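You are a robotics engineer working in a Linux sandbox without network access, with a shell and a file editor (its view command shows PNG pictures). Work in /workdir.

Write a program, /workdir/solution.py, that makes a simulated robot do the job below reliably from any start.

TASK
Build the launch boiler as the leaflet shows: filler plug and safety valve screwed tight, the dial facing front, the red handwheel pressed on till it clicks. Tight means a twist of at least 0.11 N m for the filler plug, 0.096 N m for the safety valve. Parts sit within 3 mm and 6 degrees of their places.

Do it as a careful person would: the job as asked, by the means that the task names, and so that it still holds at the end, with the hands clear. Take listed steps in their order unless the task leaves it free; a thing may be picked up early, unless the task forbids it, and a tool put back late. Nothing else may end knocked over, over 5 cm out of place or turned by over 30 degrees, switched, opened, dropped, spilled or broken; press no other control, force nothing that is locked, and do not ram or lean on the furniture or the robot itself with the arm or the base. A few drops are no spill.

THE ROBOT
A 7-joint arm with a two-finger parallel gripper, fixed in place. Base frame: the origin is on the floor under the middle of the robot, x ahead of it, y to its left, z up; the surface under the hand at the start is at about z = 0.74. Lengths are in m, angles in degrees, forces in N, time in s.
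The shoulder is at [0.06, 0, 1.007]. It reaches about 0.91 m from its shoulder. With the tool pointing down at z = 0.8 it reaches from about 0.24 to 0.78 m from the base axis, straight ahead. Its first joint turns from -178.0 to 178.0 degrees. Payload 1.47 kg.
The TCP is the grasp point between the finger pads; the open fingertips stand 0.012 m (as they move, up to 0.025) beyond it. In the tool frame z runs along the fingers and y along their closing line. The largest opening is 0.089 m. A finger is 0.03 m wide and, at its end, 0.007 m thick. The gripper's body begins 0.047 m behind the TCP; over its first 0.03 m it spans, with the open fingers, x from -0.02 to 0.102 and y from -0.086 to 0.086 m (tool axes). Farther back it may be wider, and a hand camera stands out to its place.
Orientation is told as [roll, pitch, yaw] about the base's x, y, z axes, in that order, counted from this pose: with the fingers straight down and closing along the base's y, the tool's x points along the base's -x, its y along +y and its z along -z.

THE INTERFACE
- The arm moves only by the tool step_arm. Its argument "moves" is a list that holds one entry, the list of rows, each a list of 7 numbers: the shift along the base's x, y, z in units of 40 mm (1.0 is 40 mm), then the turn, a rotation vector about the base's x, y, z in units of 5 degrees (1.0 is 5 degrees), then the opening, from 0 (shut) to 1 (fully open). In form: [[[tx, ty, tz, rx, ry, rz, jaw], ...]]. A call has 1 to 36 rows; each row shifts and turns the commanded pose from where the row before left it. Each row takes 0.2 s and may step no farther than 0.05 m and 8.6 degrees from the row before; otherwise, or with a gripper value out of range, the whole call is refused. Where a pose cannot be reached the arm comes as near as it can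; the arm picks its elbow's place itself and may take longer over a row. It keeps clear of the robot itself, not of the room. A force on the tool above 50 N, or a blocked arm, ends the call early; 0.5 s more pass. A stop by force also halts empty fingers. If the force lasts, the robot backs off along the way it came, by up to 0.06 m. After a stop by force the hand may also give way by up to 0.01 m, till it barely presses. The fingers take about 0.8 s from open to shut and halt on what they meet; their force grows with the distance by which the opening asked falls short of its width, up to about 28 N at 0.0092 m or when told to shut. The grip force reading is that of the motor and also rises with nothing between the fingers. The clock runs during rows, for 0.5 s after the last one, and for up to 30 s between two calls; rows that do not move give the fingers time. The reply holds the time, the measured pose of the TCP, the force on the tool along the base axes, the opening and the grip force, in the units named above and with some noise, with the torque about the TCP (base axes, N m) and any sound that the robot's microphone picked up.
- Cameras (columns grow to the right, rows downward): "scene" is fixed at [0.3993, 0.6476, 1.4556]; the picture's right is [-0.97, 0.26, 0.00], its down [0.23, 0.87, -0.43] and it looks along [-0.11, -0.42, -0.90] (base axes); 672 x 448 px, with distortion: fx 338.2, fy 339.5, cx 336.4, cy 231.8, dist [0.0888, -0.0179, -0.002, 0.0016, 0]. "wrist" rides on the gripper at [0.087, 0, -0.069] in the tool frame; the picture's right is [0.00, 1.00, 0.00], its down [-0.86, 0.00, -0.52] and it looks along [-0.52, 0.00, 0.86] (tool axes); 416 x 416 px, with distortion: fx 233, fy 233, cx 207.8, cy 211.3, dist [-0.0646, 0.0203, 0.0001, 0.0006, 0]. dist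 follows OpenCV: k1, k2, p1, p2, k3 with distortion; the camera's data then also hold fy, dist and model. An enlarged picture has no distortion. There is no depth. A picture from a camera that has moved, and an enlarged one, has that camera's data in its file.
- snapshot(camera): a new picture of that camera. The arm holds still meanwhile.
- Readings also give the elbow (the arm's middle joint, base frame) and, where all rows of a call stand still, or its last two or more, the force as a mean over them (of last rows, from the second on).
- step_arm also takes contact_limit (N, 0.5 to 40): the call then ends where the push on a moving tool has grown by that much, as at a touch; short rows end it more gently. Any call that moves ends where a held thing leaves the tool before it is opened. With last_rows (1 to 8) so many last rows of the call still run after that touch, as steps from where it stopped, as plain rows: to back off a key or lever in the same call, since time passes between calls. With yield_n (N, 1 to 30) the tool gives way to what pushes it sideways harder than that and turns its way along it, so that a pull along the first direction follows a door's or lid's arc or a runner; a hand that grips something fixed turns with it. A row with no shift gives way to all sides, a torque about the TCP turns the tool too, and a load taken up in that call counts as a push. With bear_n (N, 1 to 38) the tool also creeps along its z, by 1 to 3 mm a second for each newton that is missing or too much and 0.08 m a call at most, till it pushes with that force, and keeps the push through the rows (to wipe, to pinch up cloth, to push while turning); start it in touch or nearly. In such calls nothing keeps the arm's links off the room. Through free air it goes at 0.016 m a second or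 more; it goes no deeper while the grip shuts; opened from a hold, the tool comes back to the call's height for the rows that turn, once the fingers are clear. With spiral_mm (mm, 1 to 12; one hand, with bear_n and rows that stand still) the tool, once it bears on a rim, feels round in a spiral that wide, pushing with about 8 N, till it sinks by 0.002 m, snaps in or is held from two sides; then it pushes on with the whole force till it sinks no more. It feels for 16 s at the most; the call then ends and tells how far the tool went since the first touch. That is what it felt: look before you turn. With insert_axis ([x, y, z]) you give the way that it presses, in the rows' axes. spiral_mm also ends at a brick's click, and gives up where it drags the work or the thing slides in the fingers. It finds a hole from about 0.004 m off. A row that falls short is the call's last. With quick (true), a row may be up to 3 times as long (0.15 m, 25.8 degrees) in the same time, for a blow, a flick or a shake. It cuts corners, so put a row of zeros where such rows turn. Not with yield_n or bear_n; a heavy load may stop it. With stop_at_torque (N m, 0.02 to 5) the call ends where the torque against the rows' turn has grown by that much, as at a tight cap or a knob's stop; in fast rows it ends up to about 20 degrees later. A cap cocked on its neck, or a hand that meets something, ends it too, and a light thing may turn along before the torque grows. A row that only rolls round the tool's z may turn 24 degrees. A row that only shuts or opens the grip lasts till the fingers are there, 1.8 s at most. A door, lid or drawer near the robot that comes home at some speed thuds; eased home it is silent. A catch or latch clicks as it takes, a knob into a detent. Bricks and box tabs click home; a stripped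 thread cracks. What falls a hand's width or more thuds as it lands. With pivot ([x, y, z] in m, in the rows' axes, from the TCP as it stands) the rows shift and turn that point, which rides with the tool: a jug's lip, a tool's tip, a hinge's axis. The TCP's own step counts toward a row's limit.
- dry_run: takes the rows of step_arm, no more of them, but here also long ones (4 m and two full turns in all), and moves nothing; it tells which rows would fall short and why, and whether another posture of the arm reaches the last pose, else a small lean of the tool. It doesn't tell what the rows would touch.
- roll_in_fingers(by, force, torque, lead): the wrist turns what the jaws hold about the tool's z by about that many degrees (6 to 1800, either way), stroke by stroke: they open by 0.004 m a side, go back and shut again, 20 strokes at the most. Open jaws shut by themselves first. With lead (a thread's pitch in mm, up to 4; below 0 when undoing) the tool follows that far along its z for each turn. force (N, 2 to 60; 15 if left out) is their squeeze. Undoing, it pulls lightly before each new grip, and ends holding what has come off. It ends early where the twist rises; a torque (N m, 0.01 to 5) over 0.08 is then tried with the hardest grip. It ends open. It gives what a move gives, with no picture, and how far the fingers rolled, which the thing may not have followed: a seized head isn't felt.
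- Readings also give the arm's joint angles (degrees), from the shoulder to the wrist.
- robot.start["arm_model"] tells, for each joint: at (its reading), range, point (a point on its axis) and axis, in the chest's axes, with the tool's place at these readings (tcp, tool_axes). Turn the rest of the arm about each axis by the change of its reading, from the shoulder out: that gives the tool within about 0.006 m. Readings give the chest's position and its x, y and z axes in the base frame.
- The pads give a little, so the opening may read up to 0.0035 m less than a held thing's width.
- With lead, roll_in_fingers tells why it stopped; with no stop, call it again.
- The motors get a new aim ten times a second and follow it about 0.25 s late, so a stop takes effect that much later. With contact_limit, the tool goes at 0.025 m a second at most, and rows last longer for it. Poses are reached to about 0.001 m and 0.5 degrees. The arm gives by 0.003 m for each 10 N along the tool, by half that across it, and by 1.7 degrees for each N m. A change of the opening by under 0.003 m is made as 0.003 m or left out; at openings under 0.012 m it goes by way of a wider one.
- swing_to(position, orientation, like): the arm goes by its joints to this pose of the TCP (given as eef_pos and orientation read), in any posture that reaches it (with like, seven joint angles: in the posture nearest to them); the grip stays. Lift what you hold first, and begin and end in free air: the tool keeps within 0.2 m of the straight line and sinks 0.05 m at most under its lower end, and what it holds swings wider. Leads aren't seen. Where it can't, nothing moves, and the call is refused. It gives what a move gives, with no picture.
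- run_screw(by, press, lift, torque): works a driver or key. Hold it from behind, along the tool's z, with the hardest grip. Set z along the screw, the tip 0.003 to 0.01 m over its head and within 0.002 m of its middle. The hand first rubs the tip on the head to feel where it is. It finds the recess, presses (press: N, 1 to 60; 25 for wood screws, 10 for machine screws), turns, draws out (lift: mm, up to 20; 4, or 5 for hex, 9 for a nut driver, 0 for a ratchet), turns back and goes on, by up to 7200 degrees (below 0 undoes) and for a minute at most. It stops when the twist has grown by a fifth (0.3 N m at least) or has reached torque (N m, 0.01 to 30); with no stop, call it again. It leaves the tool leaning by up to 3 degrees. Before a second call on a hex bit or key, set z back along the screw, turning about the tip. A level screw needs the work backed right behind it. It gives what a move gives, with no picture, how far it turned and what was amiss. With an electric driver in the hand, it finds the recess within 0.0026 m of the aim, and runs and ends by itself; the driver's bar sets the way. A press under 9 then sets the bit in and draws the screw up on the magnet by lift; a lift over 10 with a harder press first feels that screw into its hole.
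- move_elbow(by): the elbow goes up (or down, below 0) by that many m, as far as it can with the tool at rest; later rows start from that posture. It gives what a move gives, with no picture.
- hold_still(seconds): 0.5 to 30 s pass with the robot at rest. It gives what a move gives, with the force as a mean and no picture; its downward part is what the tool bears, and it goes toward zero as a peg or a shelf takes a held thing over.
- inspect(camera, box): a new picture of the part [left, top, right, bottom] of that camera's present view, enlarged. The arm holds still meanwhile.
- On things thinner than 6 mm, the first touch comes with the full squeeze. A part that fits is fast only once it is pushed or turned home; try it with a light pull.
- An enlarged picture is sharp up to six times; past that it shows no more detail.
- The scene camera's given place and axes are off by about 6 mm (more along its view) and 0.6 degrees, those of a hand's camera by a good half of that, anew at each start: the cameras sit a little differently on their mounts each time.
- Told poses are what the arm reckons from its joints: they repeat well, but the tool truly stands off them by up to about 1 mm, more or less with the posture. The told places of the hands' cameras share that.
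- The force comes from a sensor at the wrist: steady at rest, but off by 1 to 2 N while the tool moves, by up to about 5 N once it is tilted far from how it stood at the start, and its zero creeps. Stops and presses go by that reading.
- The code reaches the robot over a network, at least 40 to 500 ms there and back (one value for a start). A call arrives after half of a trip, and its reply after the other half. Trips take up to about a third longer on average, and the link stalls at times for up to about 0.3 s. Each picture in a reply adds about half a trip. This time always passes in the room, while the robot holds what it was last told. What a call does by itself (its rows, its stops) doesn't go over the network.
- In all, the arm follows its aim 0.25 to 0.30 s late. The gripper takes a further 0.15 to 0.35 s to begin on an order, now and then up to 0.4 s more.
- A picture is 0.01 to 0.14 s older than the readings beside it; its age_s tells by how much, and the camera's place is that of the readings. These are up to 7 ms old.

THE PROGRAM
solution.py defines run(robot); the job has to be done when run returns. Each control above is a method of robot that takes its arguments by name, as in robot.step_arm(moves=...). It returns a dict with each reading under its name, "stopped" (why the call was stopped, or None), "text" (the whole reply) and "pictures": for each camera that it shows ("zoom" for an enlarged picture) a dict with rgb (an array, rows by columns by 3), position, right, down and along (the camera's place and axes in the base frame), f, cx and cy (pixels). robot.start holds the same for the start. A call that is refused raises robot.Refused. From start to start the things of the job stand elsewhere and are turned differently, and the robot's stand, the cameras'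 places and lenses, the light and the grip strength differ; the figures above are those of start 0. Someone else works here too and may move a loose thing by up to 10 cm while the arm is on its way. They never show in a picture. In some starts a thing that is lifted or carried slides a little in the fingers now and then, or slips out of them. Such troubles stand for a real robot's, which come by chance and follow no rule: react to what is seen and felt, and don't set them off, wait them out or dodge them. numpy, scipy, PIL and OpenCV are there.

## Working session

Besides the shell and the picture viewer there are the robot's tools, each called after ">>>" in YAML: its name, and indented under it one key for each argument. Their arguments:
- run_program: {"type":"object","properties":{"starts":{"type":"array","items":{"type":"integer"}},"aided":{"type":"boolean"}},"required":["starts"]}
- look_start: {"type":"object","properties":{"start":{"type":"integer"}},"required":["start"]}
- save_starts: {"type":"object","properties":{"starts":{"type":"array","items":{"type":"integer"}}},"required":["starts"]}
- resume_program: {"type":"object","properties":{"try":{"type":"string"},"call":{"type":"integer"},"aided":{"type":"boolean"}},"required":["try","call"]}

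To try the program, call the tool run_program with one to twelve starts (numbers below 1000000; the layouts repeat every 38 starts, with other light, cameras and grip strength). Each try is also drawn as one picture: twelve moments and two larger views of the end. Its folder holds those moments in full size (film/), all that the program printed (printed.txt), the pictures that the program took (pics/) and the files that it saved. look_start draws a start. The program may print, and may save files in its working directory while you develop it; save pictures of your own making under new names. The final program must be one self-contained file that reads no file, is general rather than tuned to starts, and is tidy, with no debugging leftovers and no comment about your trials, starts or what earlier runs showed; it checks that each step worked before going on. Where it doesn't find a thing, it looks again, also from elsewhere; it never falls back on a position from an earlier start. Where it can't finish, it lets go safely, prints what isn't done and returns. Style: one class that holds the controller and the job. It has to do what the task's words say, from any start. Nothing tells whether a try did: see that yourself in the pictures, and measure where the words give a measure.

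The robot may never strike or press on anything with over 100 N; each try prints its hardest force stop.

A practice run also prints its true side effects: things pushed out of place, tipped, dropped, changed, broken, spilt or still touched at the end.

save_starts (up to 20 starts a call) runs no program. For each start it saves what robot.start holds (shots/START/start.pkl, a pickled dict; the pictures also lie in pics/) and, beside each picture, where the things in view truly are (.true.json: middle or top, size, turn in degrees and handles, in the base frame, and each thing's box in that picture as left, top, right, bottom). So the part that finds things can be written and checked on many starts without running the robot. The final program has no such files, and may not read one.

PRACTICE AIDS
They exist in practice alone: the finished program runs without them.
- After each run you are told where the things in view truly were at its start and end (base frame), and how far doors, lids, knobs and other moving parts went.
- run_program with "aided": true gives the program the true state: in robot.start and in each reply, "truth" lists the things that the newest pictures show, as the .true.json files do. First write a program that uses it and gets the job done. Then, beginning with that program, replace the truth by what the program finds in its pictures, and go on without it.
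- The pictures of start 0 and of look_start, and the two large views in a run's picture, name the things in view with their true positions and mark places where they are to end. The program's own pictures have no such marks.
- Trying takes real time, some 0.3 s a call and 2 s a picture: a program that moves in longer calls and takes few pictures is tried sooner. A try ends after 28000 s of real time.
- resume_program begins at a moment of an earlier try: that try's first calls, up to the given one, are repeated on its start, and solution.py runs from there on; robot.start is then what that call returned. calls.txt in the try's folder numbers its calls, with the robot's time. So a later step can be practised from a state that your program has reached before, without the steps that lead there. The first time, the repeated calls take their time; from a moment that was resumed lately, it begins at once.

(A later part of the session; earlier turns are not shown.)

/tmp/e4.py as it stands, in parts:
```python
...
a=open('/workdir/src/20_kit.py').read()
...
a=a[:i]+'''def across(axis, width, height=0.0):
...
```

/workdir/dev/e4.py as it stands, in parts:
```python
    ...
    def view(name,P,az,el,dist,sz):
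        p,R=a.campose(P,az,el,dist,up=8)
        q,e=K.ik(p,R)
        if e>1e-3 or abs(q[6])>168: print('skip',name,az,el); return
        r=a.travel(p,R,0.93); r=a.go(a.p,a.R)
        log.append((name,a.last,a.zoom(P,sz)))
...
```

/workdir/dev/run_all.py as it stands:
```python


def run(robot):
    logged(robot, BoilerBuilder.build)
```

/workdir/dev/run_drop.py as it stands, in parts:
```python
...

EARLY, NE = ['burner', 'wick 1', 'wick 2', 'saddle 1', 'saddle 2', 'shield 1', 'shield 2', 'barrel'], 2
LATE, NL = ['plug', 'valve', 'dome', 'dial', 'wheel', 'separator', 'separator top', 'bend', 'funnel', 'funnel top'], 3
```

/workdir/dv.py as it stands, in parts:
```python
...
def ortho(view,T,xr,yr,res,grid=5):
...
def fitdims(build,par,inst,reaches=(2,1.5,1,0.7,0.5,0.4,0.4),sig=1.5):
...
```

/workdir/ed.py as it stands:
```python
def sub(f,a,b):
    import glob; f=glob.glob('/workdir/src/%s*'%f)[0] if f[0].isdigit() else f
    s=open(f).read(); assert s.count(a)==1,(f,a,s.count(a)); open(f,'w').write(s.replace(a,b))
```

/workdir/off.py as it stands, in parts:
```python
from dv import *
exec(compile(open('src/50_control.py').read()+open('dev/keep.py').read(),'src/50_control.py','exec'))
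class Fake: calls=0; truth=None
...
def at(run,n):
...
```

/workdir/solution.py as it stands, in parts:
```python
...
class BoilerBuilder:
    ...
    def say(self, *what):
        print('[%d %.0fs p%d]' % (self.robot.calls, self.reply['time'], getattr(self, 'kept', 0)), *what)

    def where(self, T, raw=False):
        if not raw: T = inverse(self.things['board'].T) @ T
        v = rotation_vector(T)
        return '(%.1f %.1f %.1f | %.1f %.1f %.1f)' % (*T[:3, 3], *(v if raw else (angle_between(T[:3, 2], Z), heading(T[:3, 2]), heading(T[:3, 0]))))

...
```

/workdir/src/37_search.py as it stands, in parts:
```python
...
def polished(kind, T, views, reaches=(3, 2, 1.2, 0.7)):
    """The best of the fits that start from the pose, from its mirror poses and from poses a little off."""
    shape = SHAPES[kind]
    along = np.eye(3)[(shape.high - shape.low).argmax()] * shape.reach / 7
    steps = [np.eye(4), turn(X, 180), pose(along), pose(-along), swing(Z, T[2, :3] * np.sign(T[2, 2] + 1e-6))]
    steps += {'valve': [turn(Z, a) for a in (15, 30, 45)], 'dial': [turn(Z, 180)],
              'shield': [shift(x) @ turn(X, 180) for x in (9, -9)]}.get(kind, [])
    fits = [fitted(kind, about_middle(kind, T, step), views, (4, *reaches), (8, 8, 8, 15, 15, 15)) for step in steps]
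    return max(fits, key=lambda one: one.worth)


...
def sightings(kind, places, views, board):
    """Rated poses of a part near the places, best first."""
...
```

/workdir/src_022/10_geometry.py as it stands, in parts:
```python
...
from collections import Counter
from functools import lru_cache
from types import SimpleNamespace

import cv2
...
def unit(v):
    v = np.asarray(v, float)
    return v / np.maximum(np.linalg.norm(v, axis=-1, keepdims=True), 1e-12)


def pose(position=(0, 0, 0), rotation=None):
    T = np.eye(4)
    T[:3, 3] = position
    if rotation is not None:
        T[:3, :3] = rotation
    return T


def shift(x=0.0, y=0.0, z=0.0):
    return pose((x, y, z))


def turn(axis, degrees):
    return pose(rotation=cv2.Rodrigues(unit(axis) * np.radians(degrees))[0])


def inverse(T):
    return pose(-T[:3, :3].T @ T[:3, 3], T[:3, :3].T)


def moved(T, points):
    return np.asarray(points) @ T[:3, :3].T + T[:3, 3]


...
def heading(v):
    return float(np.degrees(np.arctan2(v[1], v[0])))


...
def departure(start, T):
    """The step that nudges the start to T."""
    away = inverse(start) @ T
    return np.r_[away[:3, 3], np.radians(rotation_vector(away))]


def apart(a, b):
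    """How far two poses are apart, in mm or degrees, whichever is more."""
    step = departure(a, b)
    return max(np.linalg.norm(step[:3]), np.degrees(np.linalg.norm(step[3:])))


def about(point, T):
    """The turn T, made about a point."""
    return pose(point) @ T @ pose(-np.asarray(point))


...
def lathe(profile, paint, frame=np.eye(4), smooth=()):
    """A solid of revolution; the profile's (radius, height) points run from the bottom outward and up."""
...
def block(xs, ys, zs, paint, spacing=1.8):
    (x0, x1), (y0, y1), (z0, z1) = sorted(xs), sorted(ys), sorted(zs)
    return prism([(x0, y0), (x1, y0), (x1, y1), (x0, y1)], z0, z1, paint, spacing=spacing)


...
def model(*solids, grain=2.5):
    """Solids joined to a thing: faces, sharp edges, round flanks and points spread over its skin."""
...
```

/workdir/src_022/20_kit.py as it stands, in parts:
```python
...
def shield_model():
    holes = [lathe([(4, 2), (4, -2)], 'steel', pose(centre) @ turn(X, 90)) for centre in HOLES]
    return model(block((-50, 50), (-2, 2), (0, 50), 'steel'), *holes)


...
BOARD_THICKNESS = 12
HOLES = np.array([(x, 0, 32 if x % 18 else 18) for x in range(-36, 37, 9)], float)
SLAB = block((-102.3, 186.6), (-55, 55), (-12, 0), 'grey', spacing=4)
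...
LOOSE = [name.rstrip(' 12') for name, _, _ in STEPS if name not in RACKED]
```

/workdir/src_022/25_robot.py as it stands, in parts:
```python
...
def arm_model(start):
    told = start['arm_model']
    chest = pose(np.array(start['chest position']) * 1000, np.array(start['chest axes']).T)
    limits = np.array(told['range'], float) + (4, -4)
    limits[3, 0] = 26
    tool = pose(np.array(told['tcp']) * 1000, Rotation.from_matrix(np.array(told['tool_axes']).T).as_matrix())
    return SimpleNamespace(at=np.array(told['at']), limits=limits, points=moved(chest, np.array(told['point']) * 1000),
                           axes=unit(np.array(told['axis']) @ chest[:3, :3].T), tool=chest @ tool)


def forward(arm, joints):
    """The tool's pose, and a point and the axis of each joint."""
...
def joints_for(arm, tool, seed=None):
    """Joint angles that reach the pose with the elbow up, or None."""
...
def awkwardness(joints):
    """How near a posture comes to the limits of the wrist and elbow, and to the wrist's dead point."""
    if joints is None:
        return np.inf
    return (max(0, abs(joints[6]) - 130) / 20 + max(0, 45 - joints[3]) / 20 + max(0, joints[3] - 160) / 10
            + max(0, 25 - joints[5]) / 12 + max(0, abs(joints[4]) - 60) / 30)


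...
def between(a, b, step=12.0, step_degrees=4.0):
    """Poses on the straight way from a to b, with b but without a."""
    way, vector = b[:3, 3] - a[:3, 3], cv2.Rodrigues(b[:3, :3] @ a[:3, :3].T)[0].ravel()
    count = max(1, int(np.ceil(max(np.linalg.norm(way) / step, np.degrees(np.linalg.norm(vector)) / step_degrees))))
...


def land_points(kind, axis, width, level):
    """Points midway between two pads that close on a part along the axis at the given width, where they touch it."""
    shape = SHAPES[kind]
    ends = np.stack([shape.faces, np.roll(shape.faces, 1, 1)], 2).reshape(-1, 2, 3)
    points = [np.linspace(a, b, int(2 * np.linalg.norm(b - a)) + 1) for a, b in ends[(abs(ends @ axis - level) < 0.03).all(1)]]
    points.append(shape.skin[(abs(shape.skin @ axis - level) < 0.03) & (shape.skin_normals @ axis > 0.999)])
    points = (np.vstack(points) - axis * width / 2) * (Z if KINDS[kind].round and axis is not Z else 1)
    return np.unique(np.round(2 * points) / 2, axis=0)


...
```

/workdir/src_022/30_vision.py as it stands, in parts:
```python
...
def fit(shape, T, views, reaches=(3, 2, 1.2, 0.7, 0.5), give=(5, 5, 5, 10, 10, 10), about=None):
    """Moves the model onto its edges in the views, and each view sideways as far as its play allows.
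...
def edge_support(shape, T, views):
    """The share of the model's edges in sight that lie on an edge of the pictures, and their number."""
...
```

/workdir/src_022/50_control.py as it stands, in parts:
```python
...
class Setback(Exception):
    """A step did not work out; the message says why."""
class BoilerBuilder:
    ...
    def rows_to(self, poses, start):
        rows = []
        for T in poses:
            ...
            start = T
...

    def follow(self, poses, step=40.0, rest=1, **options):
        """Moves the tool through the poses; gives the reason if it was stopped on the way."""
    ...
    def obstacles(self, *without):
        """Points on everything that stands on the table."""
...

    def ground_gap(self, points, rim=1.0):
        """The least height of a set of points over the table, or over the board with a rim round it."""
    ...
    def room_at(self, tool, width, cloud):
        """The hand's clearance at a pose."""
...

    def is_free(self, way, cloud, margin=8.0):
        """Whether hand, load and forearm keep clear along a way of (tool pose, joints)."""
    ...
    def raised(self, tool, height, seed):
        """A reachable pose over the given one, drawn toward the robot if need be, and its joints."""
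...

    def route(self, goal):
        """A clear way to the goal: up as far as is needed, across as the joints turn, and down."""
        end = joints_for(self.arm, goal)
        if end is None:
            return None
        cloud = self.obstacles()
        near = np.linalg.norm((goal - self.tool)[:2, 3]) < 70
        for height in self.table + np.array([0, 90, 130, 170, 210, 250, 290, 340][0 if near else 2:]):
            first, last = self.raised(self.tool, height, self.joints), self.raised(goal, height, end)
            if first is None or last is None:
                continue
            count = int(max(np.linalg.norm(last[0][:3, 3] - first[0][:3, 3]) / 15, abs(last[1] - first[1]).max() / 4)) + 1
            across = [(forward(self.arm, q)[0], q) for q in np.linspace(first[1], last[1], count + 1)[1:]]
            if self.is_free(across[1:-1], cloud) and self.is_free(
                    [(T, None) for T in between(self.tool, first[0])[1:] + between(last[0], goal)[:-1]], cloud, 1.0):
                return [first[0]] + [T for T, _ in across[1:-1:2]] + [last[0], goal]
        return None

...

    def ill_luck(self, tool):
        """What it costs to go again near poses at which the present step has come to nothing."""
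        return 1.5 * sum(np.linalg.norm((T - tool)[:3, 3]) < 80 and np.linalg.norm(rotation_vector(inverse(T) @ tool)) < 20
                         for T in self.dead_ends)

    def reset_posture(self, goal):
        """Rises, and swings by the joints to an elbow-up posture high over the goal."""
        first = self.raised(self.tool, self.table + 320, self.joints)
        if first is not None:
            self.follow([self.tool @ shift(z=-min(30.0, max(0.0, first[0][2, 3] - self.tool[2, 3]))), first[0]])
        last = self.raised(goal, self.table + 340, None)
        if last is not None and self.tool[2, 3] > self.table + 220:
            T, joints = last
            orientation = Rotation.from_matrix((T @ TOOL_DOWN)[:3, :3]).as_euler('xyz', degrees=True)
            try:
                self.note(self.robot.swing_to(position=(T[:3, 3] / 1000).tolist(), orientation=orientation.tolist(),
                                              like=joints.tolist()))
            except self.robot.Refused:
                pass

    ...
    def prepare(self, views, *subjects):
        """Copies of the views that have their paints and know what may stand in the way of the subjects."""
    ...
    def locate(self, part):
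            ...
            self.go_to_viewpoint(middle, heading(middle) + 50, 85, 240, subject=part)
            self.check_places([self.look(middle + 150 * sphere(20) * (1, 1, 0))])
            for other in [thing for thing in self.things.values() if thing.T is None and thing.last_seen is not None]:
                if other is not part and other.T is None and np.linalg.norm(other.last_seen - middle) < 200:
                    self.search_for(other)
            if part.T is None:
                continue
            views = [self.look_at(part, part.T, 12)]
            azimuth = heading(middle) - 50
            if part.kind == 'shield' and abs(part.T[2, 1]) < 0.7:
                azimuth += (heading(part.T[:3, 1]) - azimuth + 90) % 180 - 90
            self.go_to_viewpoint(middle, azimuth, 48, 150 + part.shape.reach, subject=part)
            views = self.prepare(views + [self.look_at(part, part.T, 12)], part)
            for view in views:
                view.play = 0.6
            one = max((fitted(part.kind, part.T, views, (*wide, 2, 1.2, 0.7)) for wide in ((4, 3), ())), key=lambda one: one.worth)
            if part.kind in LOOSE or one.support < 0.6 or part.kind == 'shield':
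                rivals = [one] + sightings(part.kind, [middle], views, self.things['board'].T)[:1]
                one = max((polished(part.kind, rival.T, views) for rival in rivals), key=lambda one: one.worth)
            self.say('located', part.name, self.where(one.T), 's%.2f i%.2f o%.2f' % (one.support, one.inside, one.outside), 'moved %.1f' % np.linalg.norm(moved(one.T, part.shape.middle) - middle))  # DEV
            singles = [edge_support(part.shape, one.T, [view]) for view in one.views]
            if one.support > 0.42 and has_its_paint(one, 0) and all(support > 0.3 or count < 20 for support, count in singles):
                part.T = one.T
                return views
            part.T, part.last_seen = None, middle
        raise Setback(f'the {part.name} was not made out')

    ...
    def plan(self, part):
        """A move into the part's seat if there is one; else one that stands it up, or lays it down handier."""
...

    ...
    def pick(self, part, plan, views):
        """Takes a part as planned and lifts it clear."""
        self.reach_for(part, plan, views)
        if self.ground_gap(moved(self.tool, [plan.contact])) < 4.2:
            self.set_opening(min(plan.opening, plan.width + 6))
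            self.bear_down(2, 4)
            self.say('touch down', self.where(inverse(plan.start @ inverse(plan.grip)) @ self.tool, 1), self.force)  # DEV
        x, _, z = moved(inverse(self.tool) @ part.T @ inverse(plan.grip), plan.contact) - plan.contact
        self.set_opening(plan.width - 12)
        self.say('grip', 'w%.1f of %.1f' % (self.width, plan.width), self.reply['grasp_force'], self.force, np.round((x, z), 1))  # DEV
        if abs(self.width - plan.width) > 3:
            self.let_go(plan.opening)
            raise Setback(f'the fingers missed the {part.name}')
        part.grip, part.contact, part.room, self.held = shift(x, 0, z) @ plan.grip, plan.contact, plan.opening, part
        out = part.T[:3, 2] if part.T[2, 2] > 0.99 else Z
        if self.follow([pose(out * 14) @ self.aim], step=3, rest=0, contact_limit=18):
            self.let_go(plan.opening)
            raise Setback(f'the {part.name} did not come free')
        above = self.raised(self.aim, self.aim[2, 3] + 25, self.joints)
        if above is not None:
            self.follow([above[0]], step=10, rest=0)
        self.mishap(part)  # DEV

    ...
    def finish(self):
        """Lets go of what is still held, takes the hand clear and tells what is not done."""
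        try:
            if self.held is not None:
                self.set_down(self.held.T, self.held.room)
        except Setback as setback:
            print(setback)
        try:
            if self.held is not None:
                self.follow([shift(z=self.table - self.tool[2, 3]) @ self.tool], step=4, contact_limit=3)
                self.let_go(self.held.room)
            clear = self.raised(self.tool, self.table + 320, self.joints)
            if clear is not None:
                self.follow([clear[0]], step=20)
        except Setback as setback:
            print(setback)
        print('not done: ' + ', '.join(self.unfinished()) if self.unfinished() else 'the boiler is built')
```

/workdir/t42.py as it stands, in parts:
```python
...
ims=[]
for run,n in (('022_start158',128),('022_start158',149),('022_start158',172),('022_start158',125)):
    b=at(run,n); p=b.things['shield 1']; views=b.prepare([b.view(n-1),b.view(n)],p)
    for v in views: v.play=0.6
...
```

View /workdir/v/a.png

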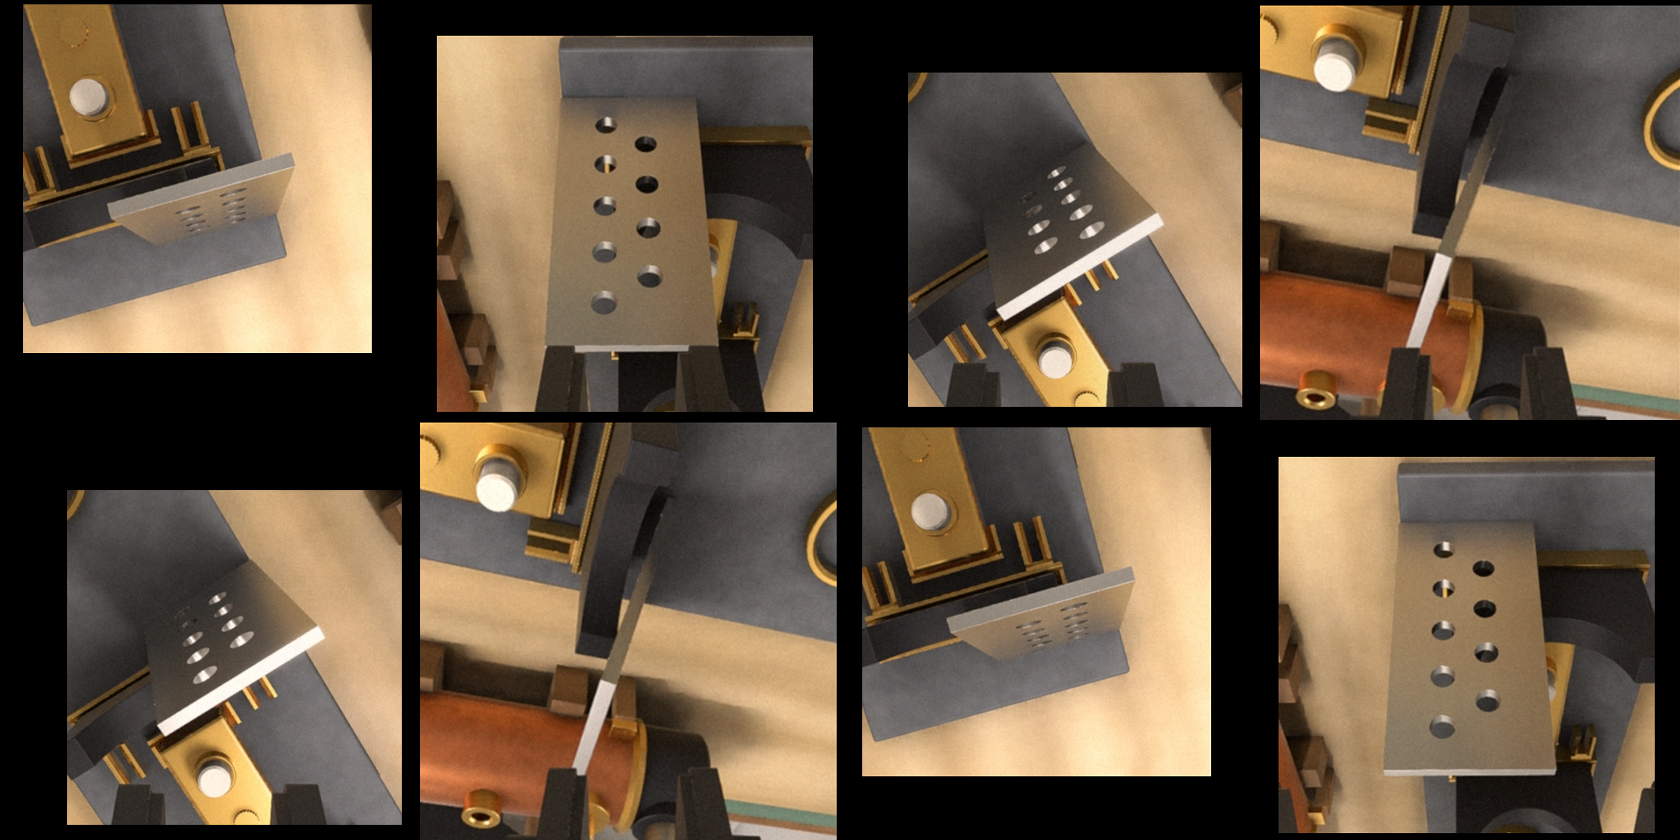

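```bash
cd /workdir && cat > t43.py <<'EOF'
from off import *
ims=[]
for run,n in (('022_start158',125),('022_start152',98),('022_start161',106)):
    b=at(run,n); p=b.things['shield 1' if '158' in run else 'shield 2']; views=b.prepare([b.view(n-1),b.view(n)],p)
    for v in views: v.play=0.6
    plain=model(block((-50, 50), (-2, 2), (0, 50), 'steel'))
    T=fit(plain,p.T,views,(3,2,1.2,0.7,0.5)); print(b.where(T),edge_support(plain,T,views))
    for v in views[1:]:
        s=np.sign(moved(inverse(T),v.T[:3,3])[1])
        ims.append(ortho(v,T@shift(0,2*s,0)@turn(X,90),(-54,54),(-4,54),8))
cv2.imwrite('v/a.png',np.vstack(ims))
EOF
python3 t43.py
```

```text
(-72.4 -55.1 62.3 | 90.0 89.7 179.5) (np.float32(0.97926074), 288)
(71.2 -3.2 62.0 | 89.9 -89.8 179.7) (np.float32(0.9072655), 442)
(72.4 -1.6 62.6 | 90.4 -89.7 -177.5) (np.float32(0.53067195), 351)
```

View /workdir/v/a.png

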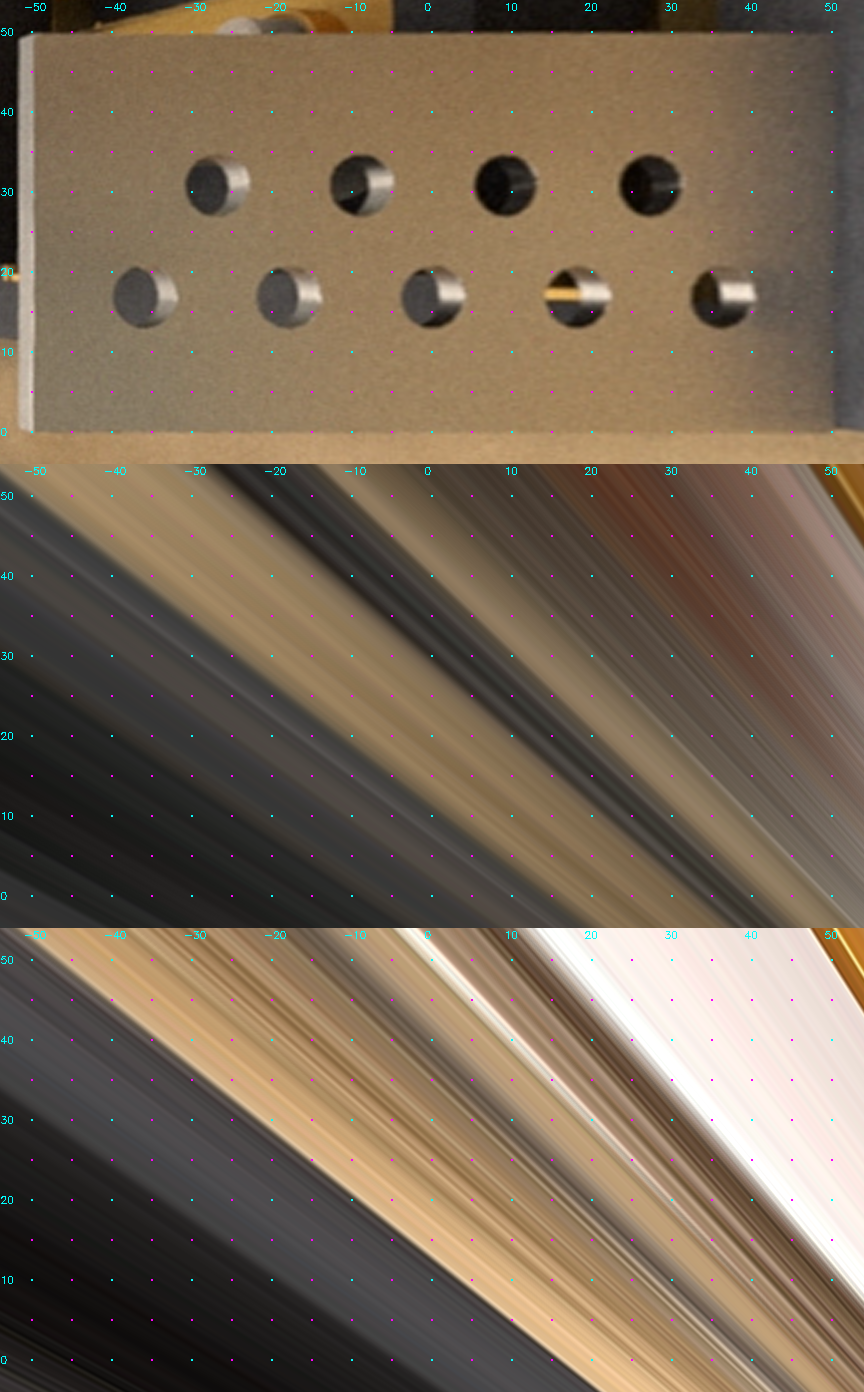

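```bash
cd /workdir && cat > t44.py <<'EOF'
from off import *
def build(p):
    H=[(x*p.pitch/9+p.x0,0,p.z2 if x%18 else p.z1) for x in range(-36,37,9)]
    return model(block((-p.L,p.L),(-p.t,p.t),(0,p.H),'steel'),*[lathe([(p.r,p.t),(p.r,-p.t)],'steel',pose(c)@turn(X,90)) for c in H])
inst=[]
for run,n,name in (('022_start158',125,'shield 1'),('022_start158',89,'shield 1'),('022_start158',120,'shield 1'),('022_start152',93,'shield 2'),('022_start158',76,'shield 1'),('022_start161',101,'shield 2'),('022_start159',108,'shield 2')):
    b=at(run,n); p=b.things[name]; views=b.prepare([b.view(n-1),b.view(n)],p)
    for v in views: v.play=0.6
    T=at(run,n+1).things[name].T
    inst.append([T,views,(3,3,3,3,3,3)])
fitdims(build,dict(pitch=9,x0=0,z1=17,z2=31,L=50,H=50,t=2,r=4),inst)
EOF
python3 t44.py
```

```text
pitch=9.0 x0=0.0 z1=17.0 z2=31.0 L=50.0 H=50.0 t=2.1 r=3.7 | sup [0.95, 0.95, 0.94, 0.99, 0.89, 0.97, 0.94]
```

```bash
cd /workdir && cat > e_now.py <<'EOF'
from ed import sub
sub('20', "HOLES = np.array([(x, 0, 32 if x % 18 else 18)", "HOLES = np.array([(x, 0, 31 if x % 18 else 17)")
sub('20', "holes = [lathe([(4, 2), (4, -2)]", "holes = [lathe([(3.75, 2), (3.75, -2)]")
sub('25', "    limits[3, 0] = 26\n", "    limits[3] = 26, 166\n")
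sub('25', "max(0, joints[3] - 160) / 10", "max(0, joints[3] - 152) / 10")
sub('37', """    steps += {'valve': [turn(Z, a) for a in (15, 30, 45)], 'dial': [turn(Z, 180)],
              'shield': [shift(x) @ turn(X, 180) for x in (9, -9)]}.get(kind, [])
""", """    steps += {'valve': [turn(Z, a) for a in (15, 30, 45)], 'dial': [turn(Z, 180)],
              'shield': [shift(x, 0, 2) @ turn(X, 180) for x in (9, -9)],
              'barrel': [about(-shape.middle, turn(X, a)) for a in range(30, 360, 30)]}.get(kind, [])
""")
sub('50', """            azimuth = heading(middle) - 50
            if part.kind == 'shield' and abs(part.T[2, 1]) < 0.7:
                azimuth += (heading(part.T[:3, 1]) - azimuth + 90) % 180 - 90
""", """            azimuth, normal = heading(middle) - 50, part.T[:3, 1]
            if part.kind == 'shield' and abs(normal[2]) < 0.7:
                azimuth = heading(normal * np.sign(normal @ (turn(Z, azimuth)[:3, 0] - 10 * Z)))
""")
sub('50', """            if part.kind in LOOSE or one.support < 0.6 or part.kind == 'shield':
                rivals = [one] + sightings(part.kind, [middle], views, self.things['board'].T)[:1]
                one = max((polished(part.kind, rival.T, views) for rival in rivals), key=lambda one: one.worth)
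""", """            rivals = [one] + sightings(part.kind, [middle], views, self.things['board'].T)[:1]
            one = max([one] + [polished(part.kind, rival.T, views) for rival in rivals], key=lambda one: one.worth)
""")
sub('50', "        if self.ground_gap(moved(self.tool, [plan.contact])) < 4.2:\n", "        if np.ptp(moved(part.T, part.shape.cloud)[:, 2]) < 7.5:\n")
# routes
s=open('src/50_control.py').read()
a=s.index("    def route(self, goal):"); b=s.index("    def ill_luck(")
s=s[:a]+'''    def routes(self, goal):
        """Clear ways to the goal: up as far as is needed, across as the joints turn, and down; or out and in along the fingers too."""
        if apart(goal, self.tool) < 15:
            yield [goal]
        end, cloud = joints_for(self.arm, goal), self.obstacles()
        near = np.linalg.norm((goal - self.tool)[:2, 3]) < 70
        for out, back in ((0, 0), (0, 50), (40, 0), (40, 50)) if end is not None else ():
            start, finish = self.tool @ shift(z=-out), goal @ shift(z=-back)
            for height in self.table + np.array([0, 90, 130, 170, 210, 250, 290, 340][0 if near else 2:]):
                first, last = self.raised(start, height, self.joints), self.raised(finish, height, end)
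                if first is None or last is None:
                    continue
                count = int(max(np.linalg.norm(last[0][:3, 3] - first[0][:3, 3]) / 15, abs(last[1] - first[1]).max() / 4)) + 1
                across = [(forward(self.arm, q)[0], q) for q in np.linspace(first[1], last[1], count + 1)[1:-1]]
                rise, descent = [start, first[0]][out == 0:], [last[0], finish, goal][::1 + (back == 0)]
                legs = along([self.tool] + rise)[1:] + along(descent)[:-1]
                if self.is_free(across[1:], cloud) and self.is_free([(T, None) for T in legs], cloud, 1.0):
                    yield rise + [T for T, _ in across[1::2]] + descent

    def can_follow(self, way):
        """Asks the arm whether it would get along the way, for it also keeps clear of itself."""
        way = way[::-1][::1 + len(way) // 37][::-1]
        try:
            return 'fall short' not in self.robot.dry_run(moves=[self.rows_to(way, self.aim)])['text']
        except self.robot.Refused:
            return False

    def come_to_rest(self):
        """In free air the pose asked for is the one that is read; presses and stops leave the two apart."""
        if apart(self.aim, self.tool) > 1.5:
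            self.follow([self.aim], rest=2)
            self.aim = self.tool

    def travel(self, goal, speed=40.0):
        """Takes the tool through free air to the goal."""
        self.destination = goal
        for attempt in range(3):
            self.come_to_rest()
            way = next(filter(self.can_follow, islice(self.routes(goal), 4)), None)
            stopped = self.follow(way, step=speed) if way else 'no clear way'
            if not stopped:
                if apart(self.aim, self.tool) > 1.5: self.say('off by', departure(self.aim, self.tool))  # DEV
                self.come_to_rest()
                if 1.5 < apart(goal, self.tool) < 25:
                    stopped = self.follow([goal], step=10)
            if not stopped and apart(goal, self.tool) < 4:
                return
            self.say('travel:', stopped, '%.1f' % apart(goal, self.tool), np.round(self.joints), np.round(joints_for(self.arm, goal) if way else 0))  # DEV
            if attempt < 2:
                self.reset_posture(goal)
        raise Setback(f'the arm did not get there: {stopped or "it fell short"}')

'''+s[b:]
a=s.index("        first = self.raised(self.tool, self.table + 320, self.joints)\n        if first is not None:\n            self.follow([self.tool @ shift"); b=s.index("        last = self.raised(goal, self.table + 340, None)")
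s=s[:a]+"        self.rise()\n"+s[b:]
s=s.replace('''    def reset_posture(self, goal):
''','''    def rise(self):
        """Takes the hand gently out from between things, and high over the table."""
        outward, cloud = unit((self.tool[:3, 3] - self.arm.points[0]) * (1, 1, 0)), self.obstacles()
        starts = [self.tool @ shift(z=-30), shift(z=30) @ self.tool, pose(30 * Z + 30 * outward) @ self.tool]
        for start in sorted(starts, key=lambda T: -round(self.room_at(T, round(self.width), cloud) / 10)):
            high = self.raised(start, self.table + 320, self.joints)
            if high is not None and self.can_follow([start, high[0]]):
                if not self.follow([start], step=5, rest=0, contact_limit=10):
                    self.follow([high[0]], step=25)
                return

    def reset_posture(self, goal):
''')
s=s.replace('''            clear = self.raised(self.tool, self.table + 320, self.joints)
            if clear is not None:
                self.follow([clear[0]], step=20)
''','''            self.rise()
''')
open('src/50_control.py','w').write(s)
sub('25', '''def land_points(''', '''def along(way):
    """Poses on a way of straight legs, without its first."""
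    return [T for a, b in zip(way, way[1:]) for T in between(a, b)]


def land_points(''')
sub('10', "from functools import lru_cache\n", "from functools import lru_cache\nfrom itertools import islice\n")
EOF
python3 e_now.py; grep -n "along" src/*.py | grep -v '"""' | cut -c1-120
```

```text
src/20_kit.py:6:    along = unit(b - a)
src/20_kit.py:8:                 pose(a, np.c_[np.cross(Z, along), Z, along]), spacing=2.5)
src/20_kit.py:188:# How far (mm along x, y, z; degrees about them) a built part may be from where it is thought to be.
src/25_robot.py:124:def along(way):
src/30_vision.py:30:                Rotation.from_matrix(np.array([picture[k] for k in ('right', 'down', 'along')]).T).a
src/30_vision.py:84:    total = np.take_along_axis(wide, np.rint(across[some] @ shifts.T).astype(int) + half, 1).mean(0)
src/30_vision.py:95:    along = unit(t[:, :2] * p[:, 2:] - p[:, :2] * t[:, 2:])
src/30_vision.py:96:    across = np.c_[-along[:, 1], along[:, 0]]
src/30_vision.py:102:    side = max(1.5, min(4.0, 0.5 / np.median(pixel_size))) * along[:, None]
src/37_search.py:72:        along = tangents @ flat
src/37_search.py:73:        layers = np.c_[np.rint(np.arctan2(along[..., 1], along[..., 0]) * 8 / np.pi).astype(int) % 8
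src/37_search.py:198:    along = np.eye(3)[(shape.high - shape.low).argmax()] * shape.reach / 7
src/37_search.py:199:    steps = [np.eye(4), turn(X, 180), pose(along), pose(-along), swing(Z, T[2, :3] * np.sign(T[2, 2
src/50_control.py:159:                legs = along([self.tool] + rise)[1:] + along(descent)[:-1]
src/50_control.py:828:    def carry_along(self, thing, T):
src/50_control.py:833:                self.carry_along(other, change @ other.T)
src/50_control.py:849:                self.carry_along(thing, change @ T if support > 0.35 else thing.T)
```

```bash
cd /workdir && ls && wc -l src/*.py dev/*.py && cat mk.sh
```

```text
col.pkl
d0.pkl
det_0.pkl
det_10.pkl
det_17.pkl
det_2.pkl
det_20.pkl
det_27.pkl
det_3.pkl
det_32.pkl
det_35.pkl
det_4.pkl
det_5.pkl
det_7.pkl
dev
dv.py
e_now.py
ed.py
fails1.pkl
hole.py
lab.pkl
lens007.pkl
lens009.pkl
lg.sh
lp.sh
m1.py
m10.py
m11.py
m12.py
m13.py
m2.py
m3.py
m4.py
m5.py
m6.py
m7.py
m8.py
m9.py
mk.sh
mont.py
o1.txt
o2.txt
obs.pkl
off.py
p1.py
p2.py
pics
runs
shots
slips.py
solution.py
src
src_018
src_019
src_020
src_022
st.py
start0
t1.py
t10.py
t11.py
t12.py
t13.py
t14.py
t15.py
t16.py
t17.py
t18.py
t19.py
t2.py
t20.py
t21.py
t22.py
t23.py
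t24.py
t25.py
t26.py
t27.py
t28.py
t29.py
t3.py
t30.py
t31.py
t32.py
t33.py
t34.py
t35.py
t36.py
t37.py
t38.py
t4.py
t40.py
t41.py
t42.py
t43.py
t44.py
t5.py
t6.py
t7.py
t8.py
t9.py
tab.py
tab2.py
v
   212 src/10_geometry.py
   197 src/20_kit.py
   172 src/25_robot.py
   191 src/30_vision.py
    73 src/35_finding.py
   306 src/37_search.py
  1067 src/50_control.py
    93 dev/base.py
    21 dev/e1.py
    41 dev/e2.py
    29 dev/e3.py
    26 dev/e4.py
    57 dev/keep.py
    24 dev/resume.py
     4 dev/run_all.py
    17 dev/run_close.py
    34 dev/run_drop.py
     9 dev/run_survey.py
    35 dev/x1.py
    14 dev/x2.py
    22 dev/x3.py
  2644 total
cat src/*.py dev/keep.py ${1:-dev/run_all.py} > solution.py; python -m pyflakes solution.py 2>/dev/null | head; python -c "import ast;ast.parse(open('solution.py').read())"
```

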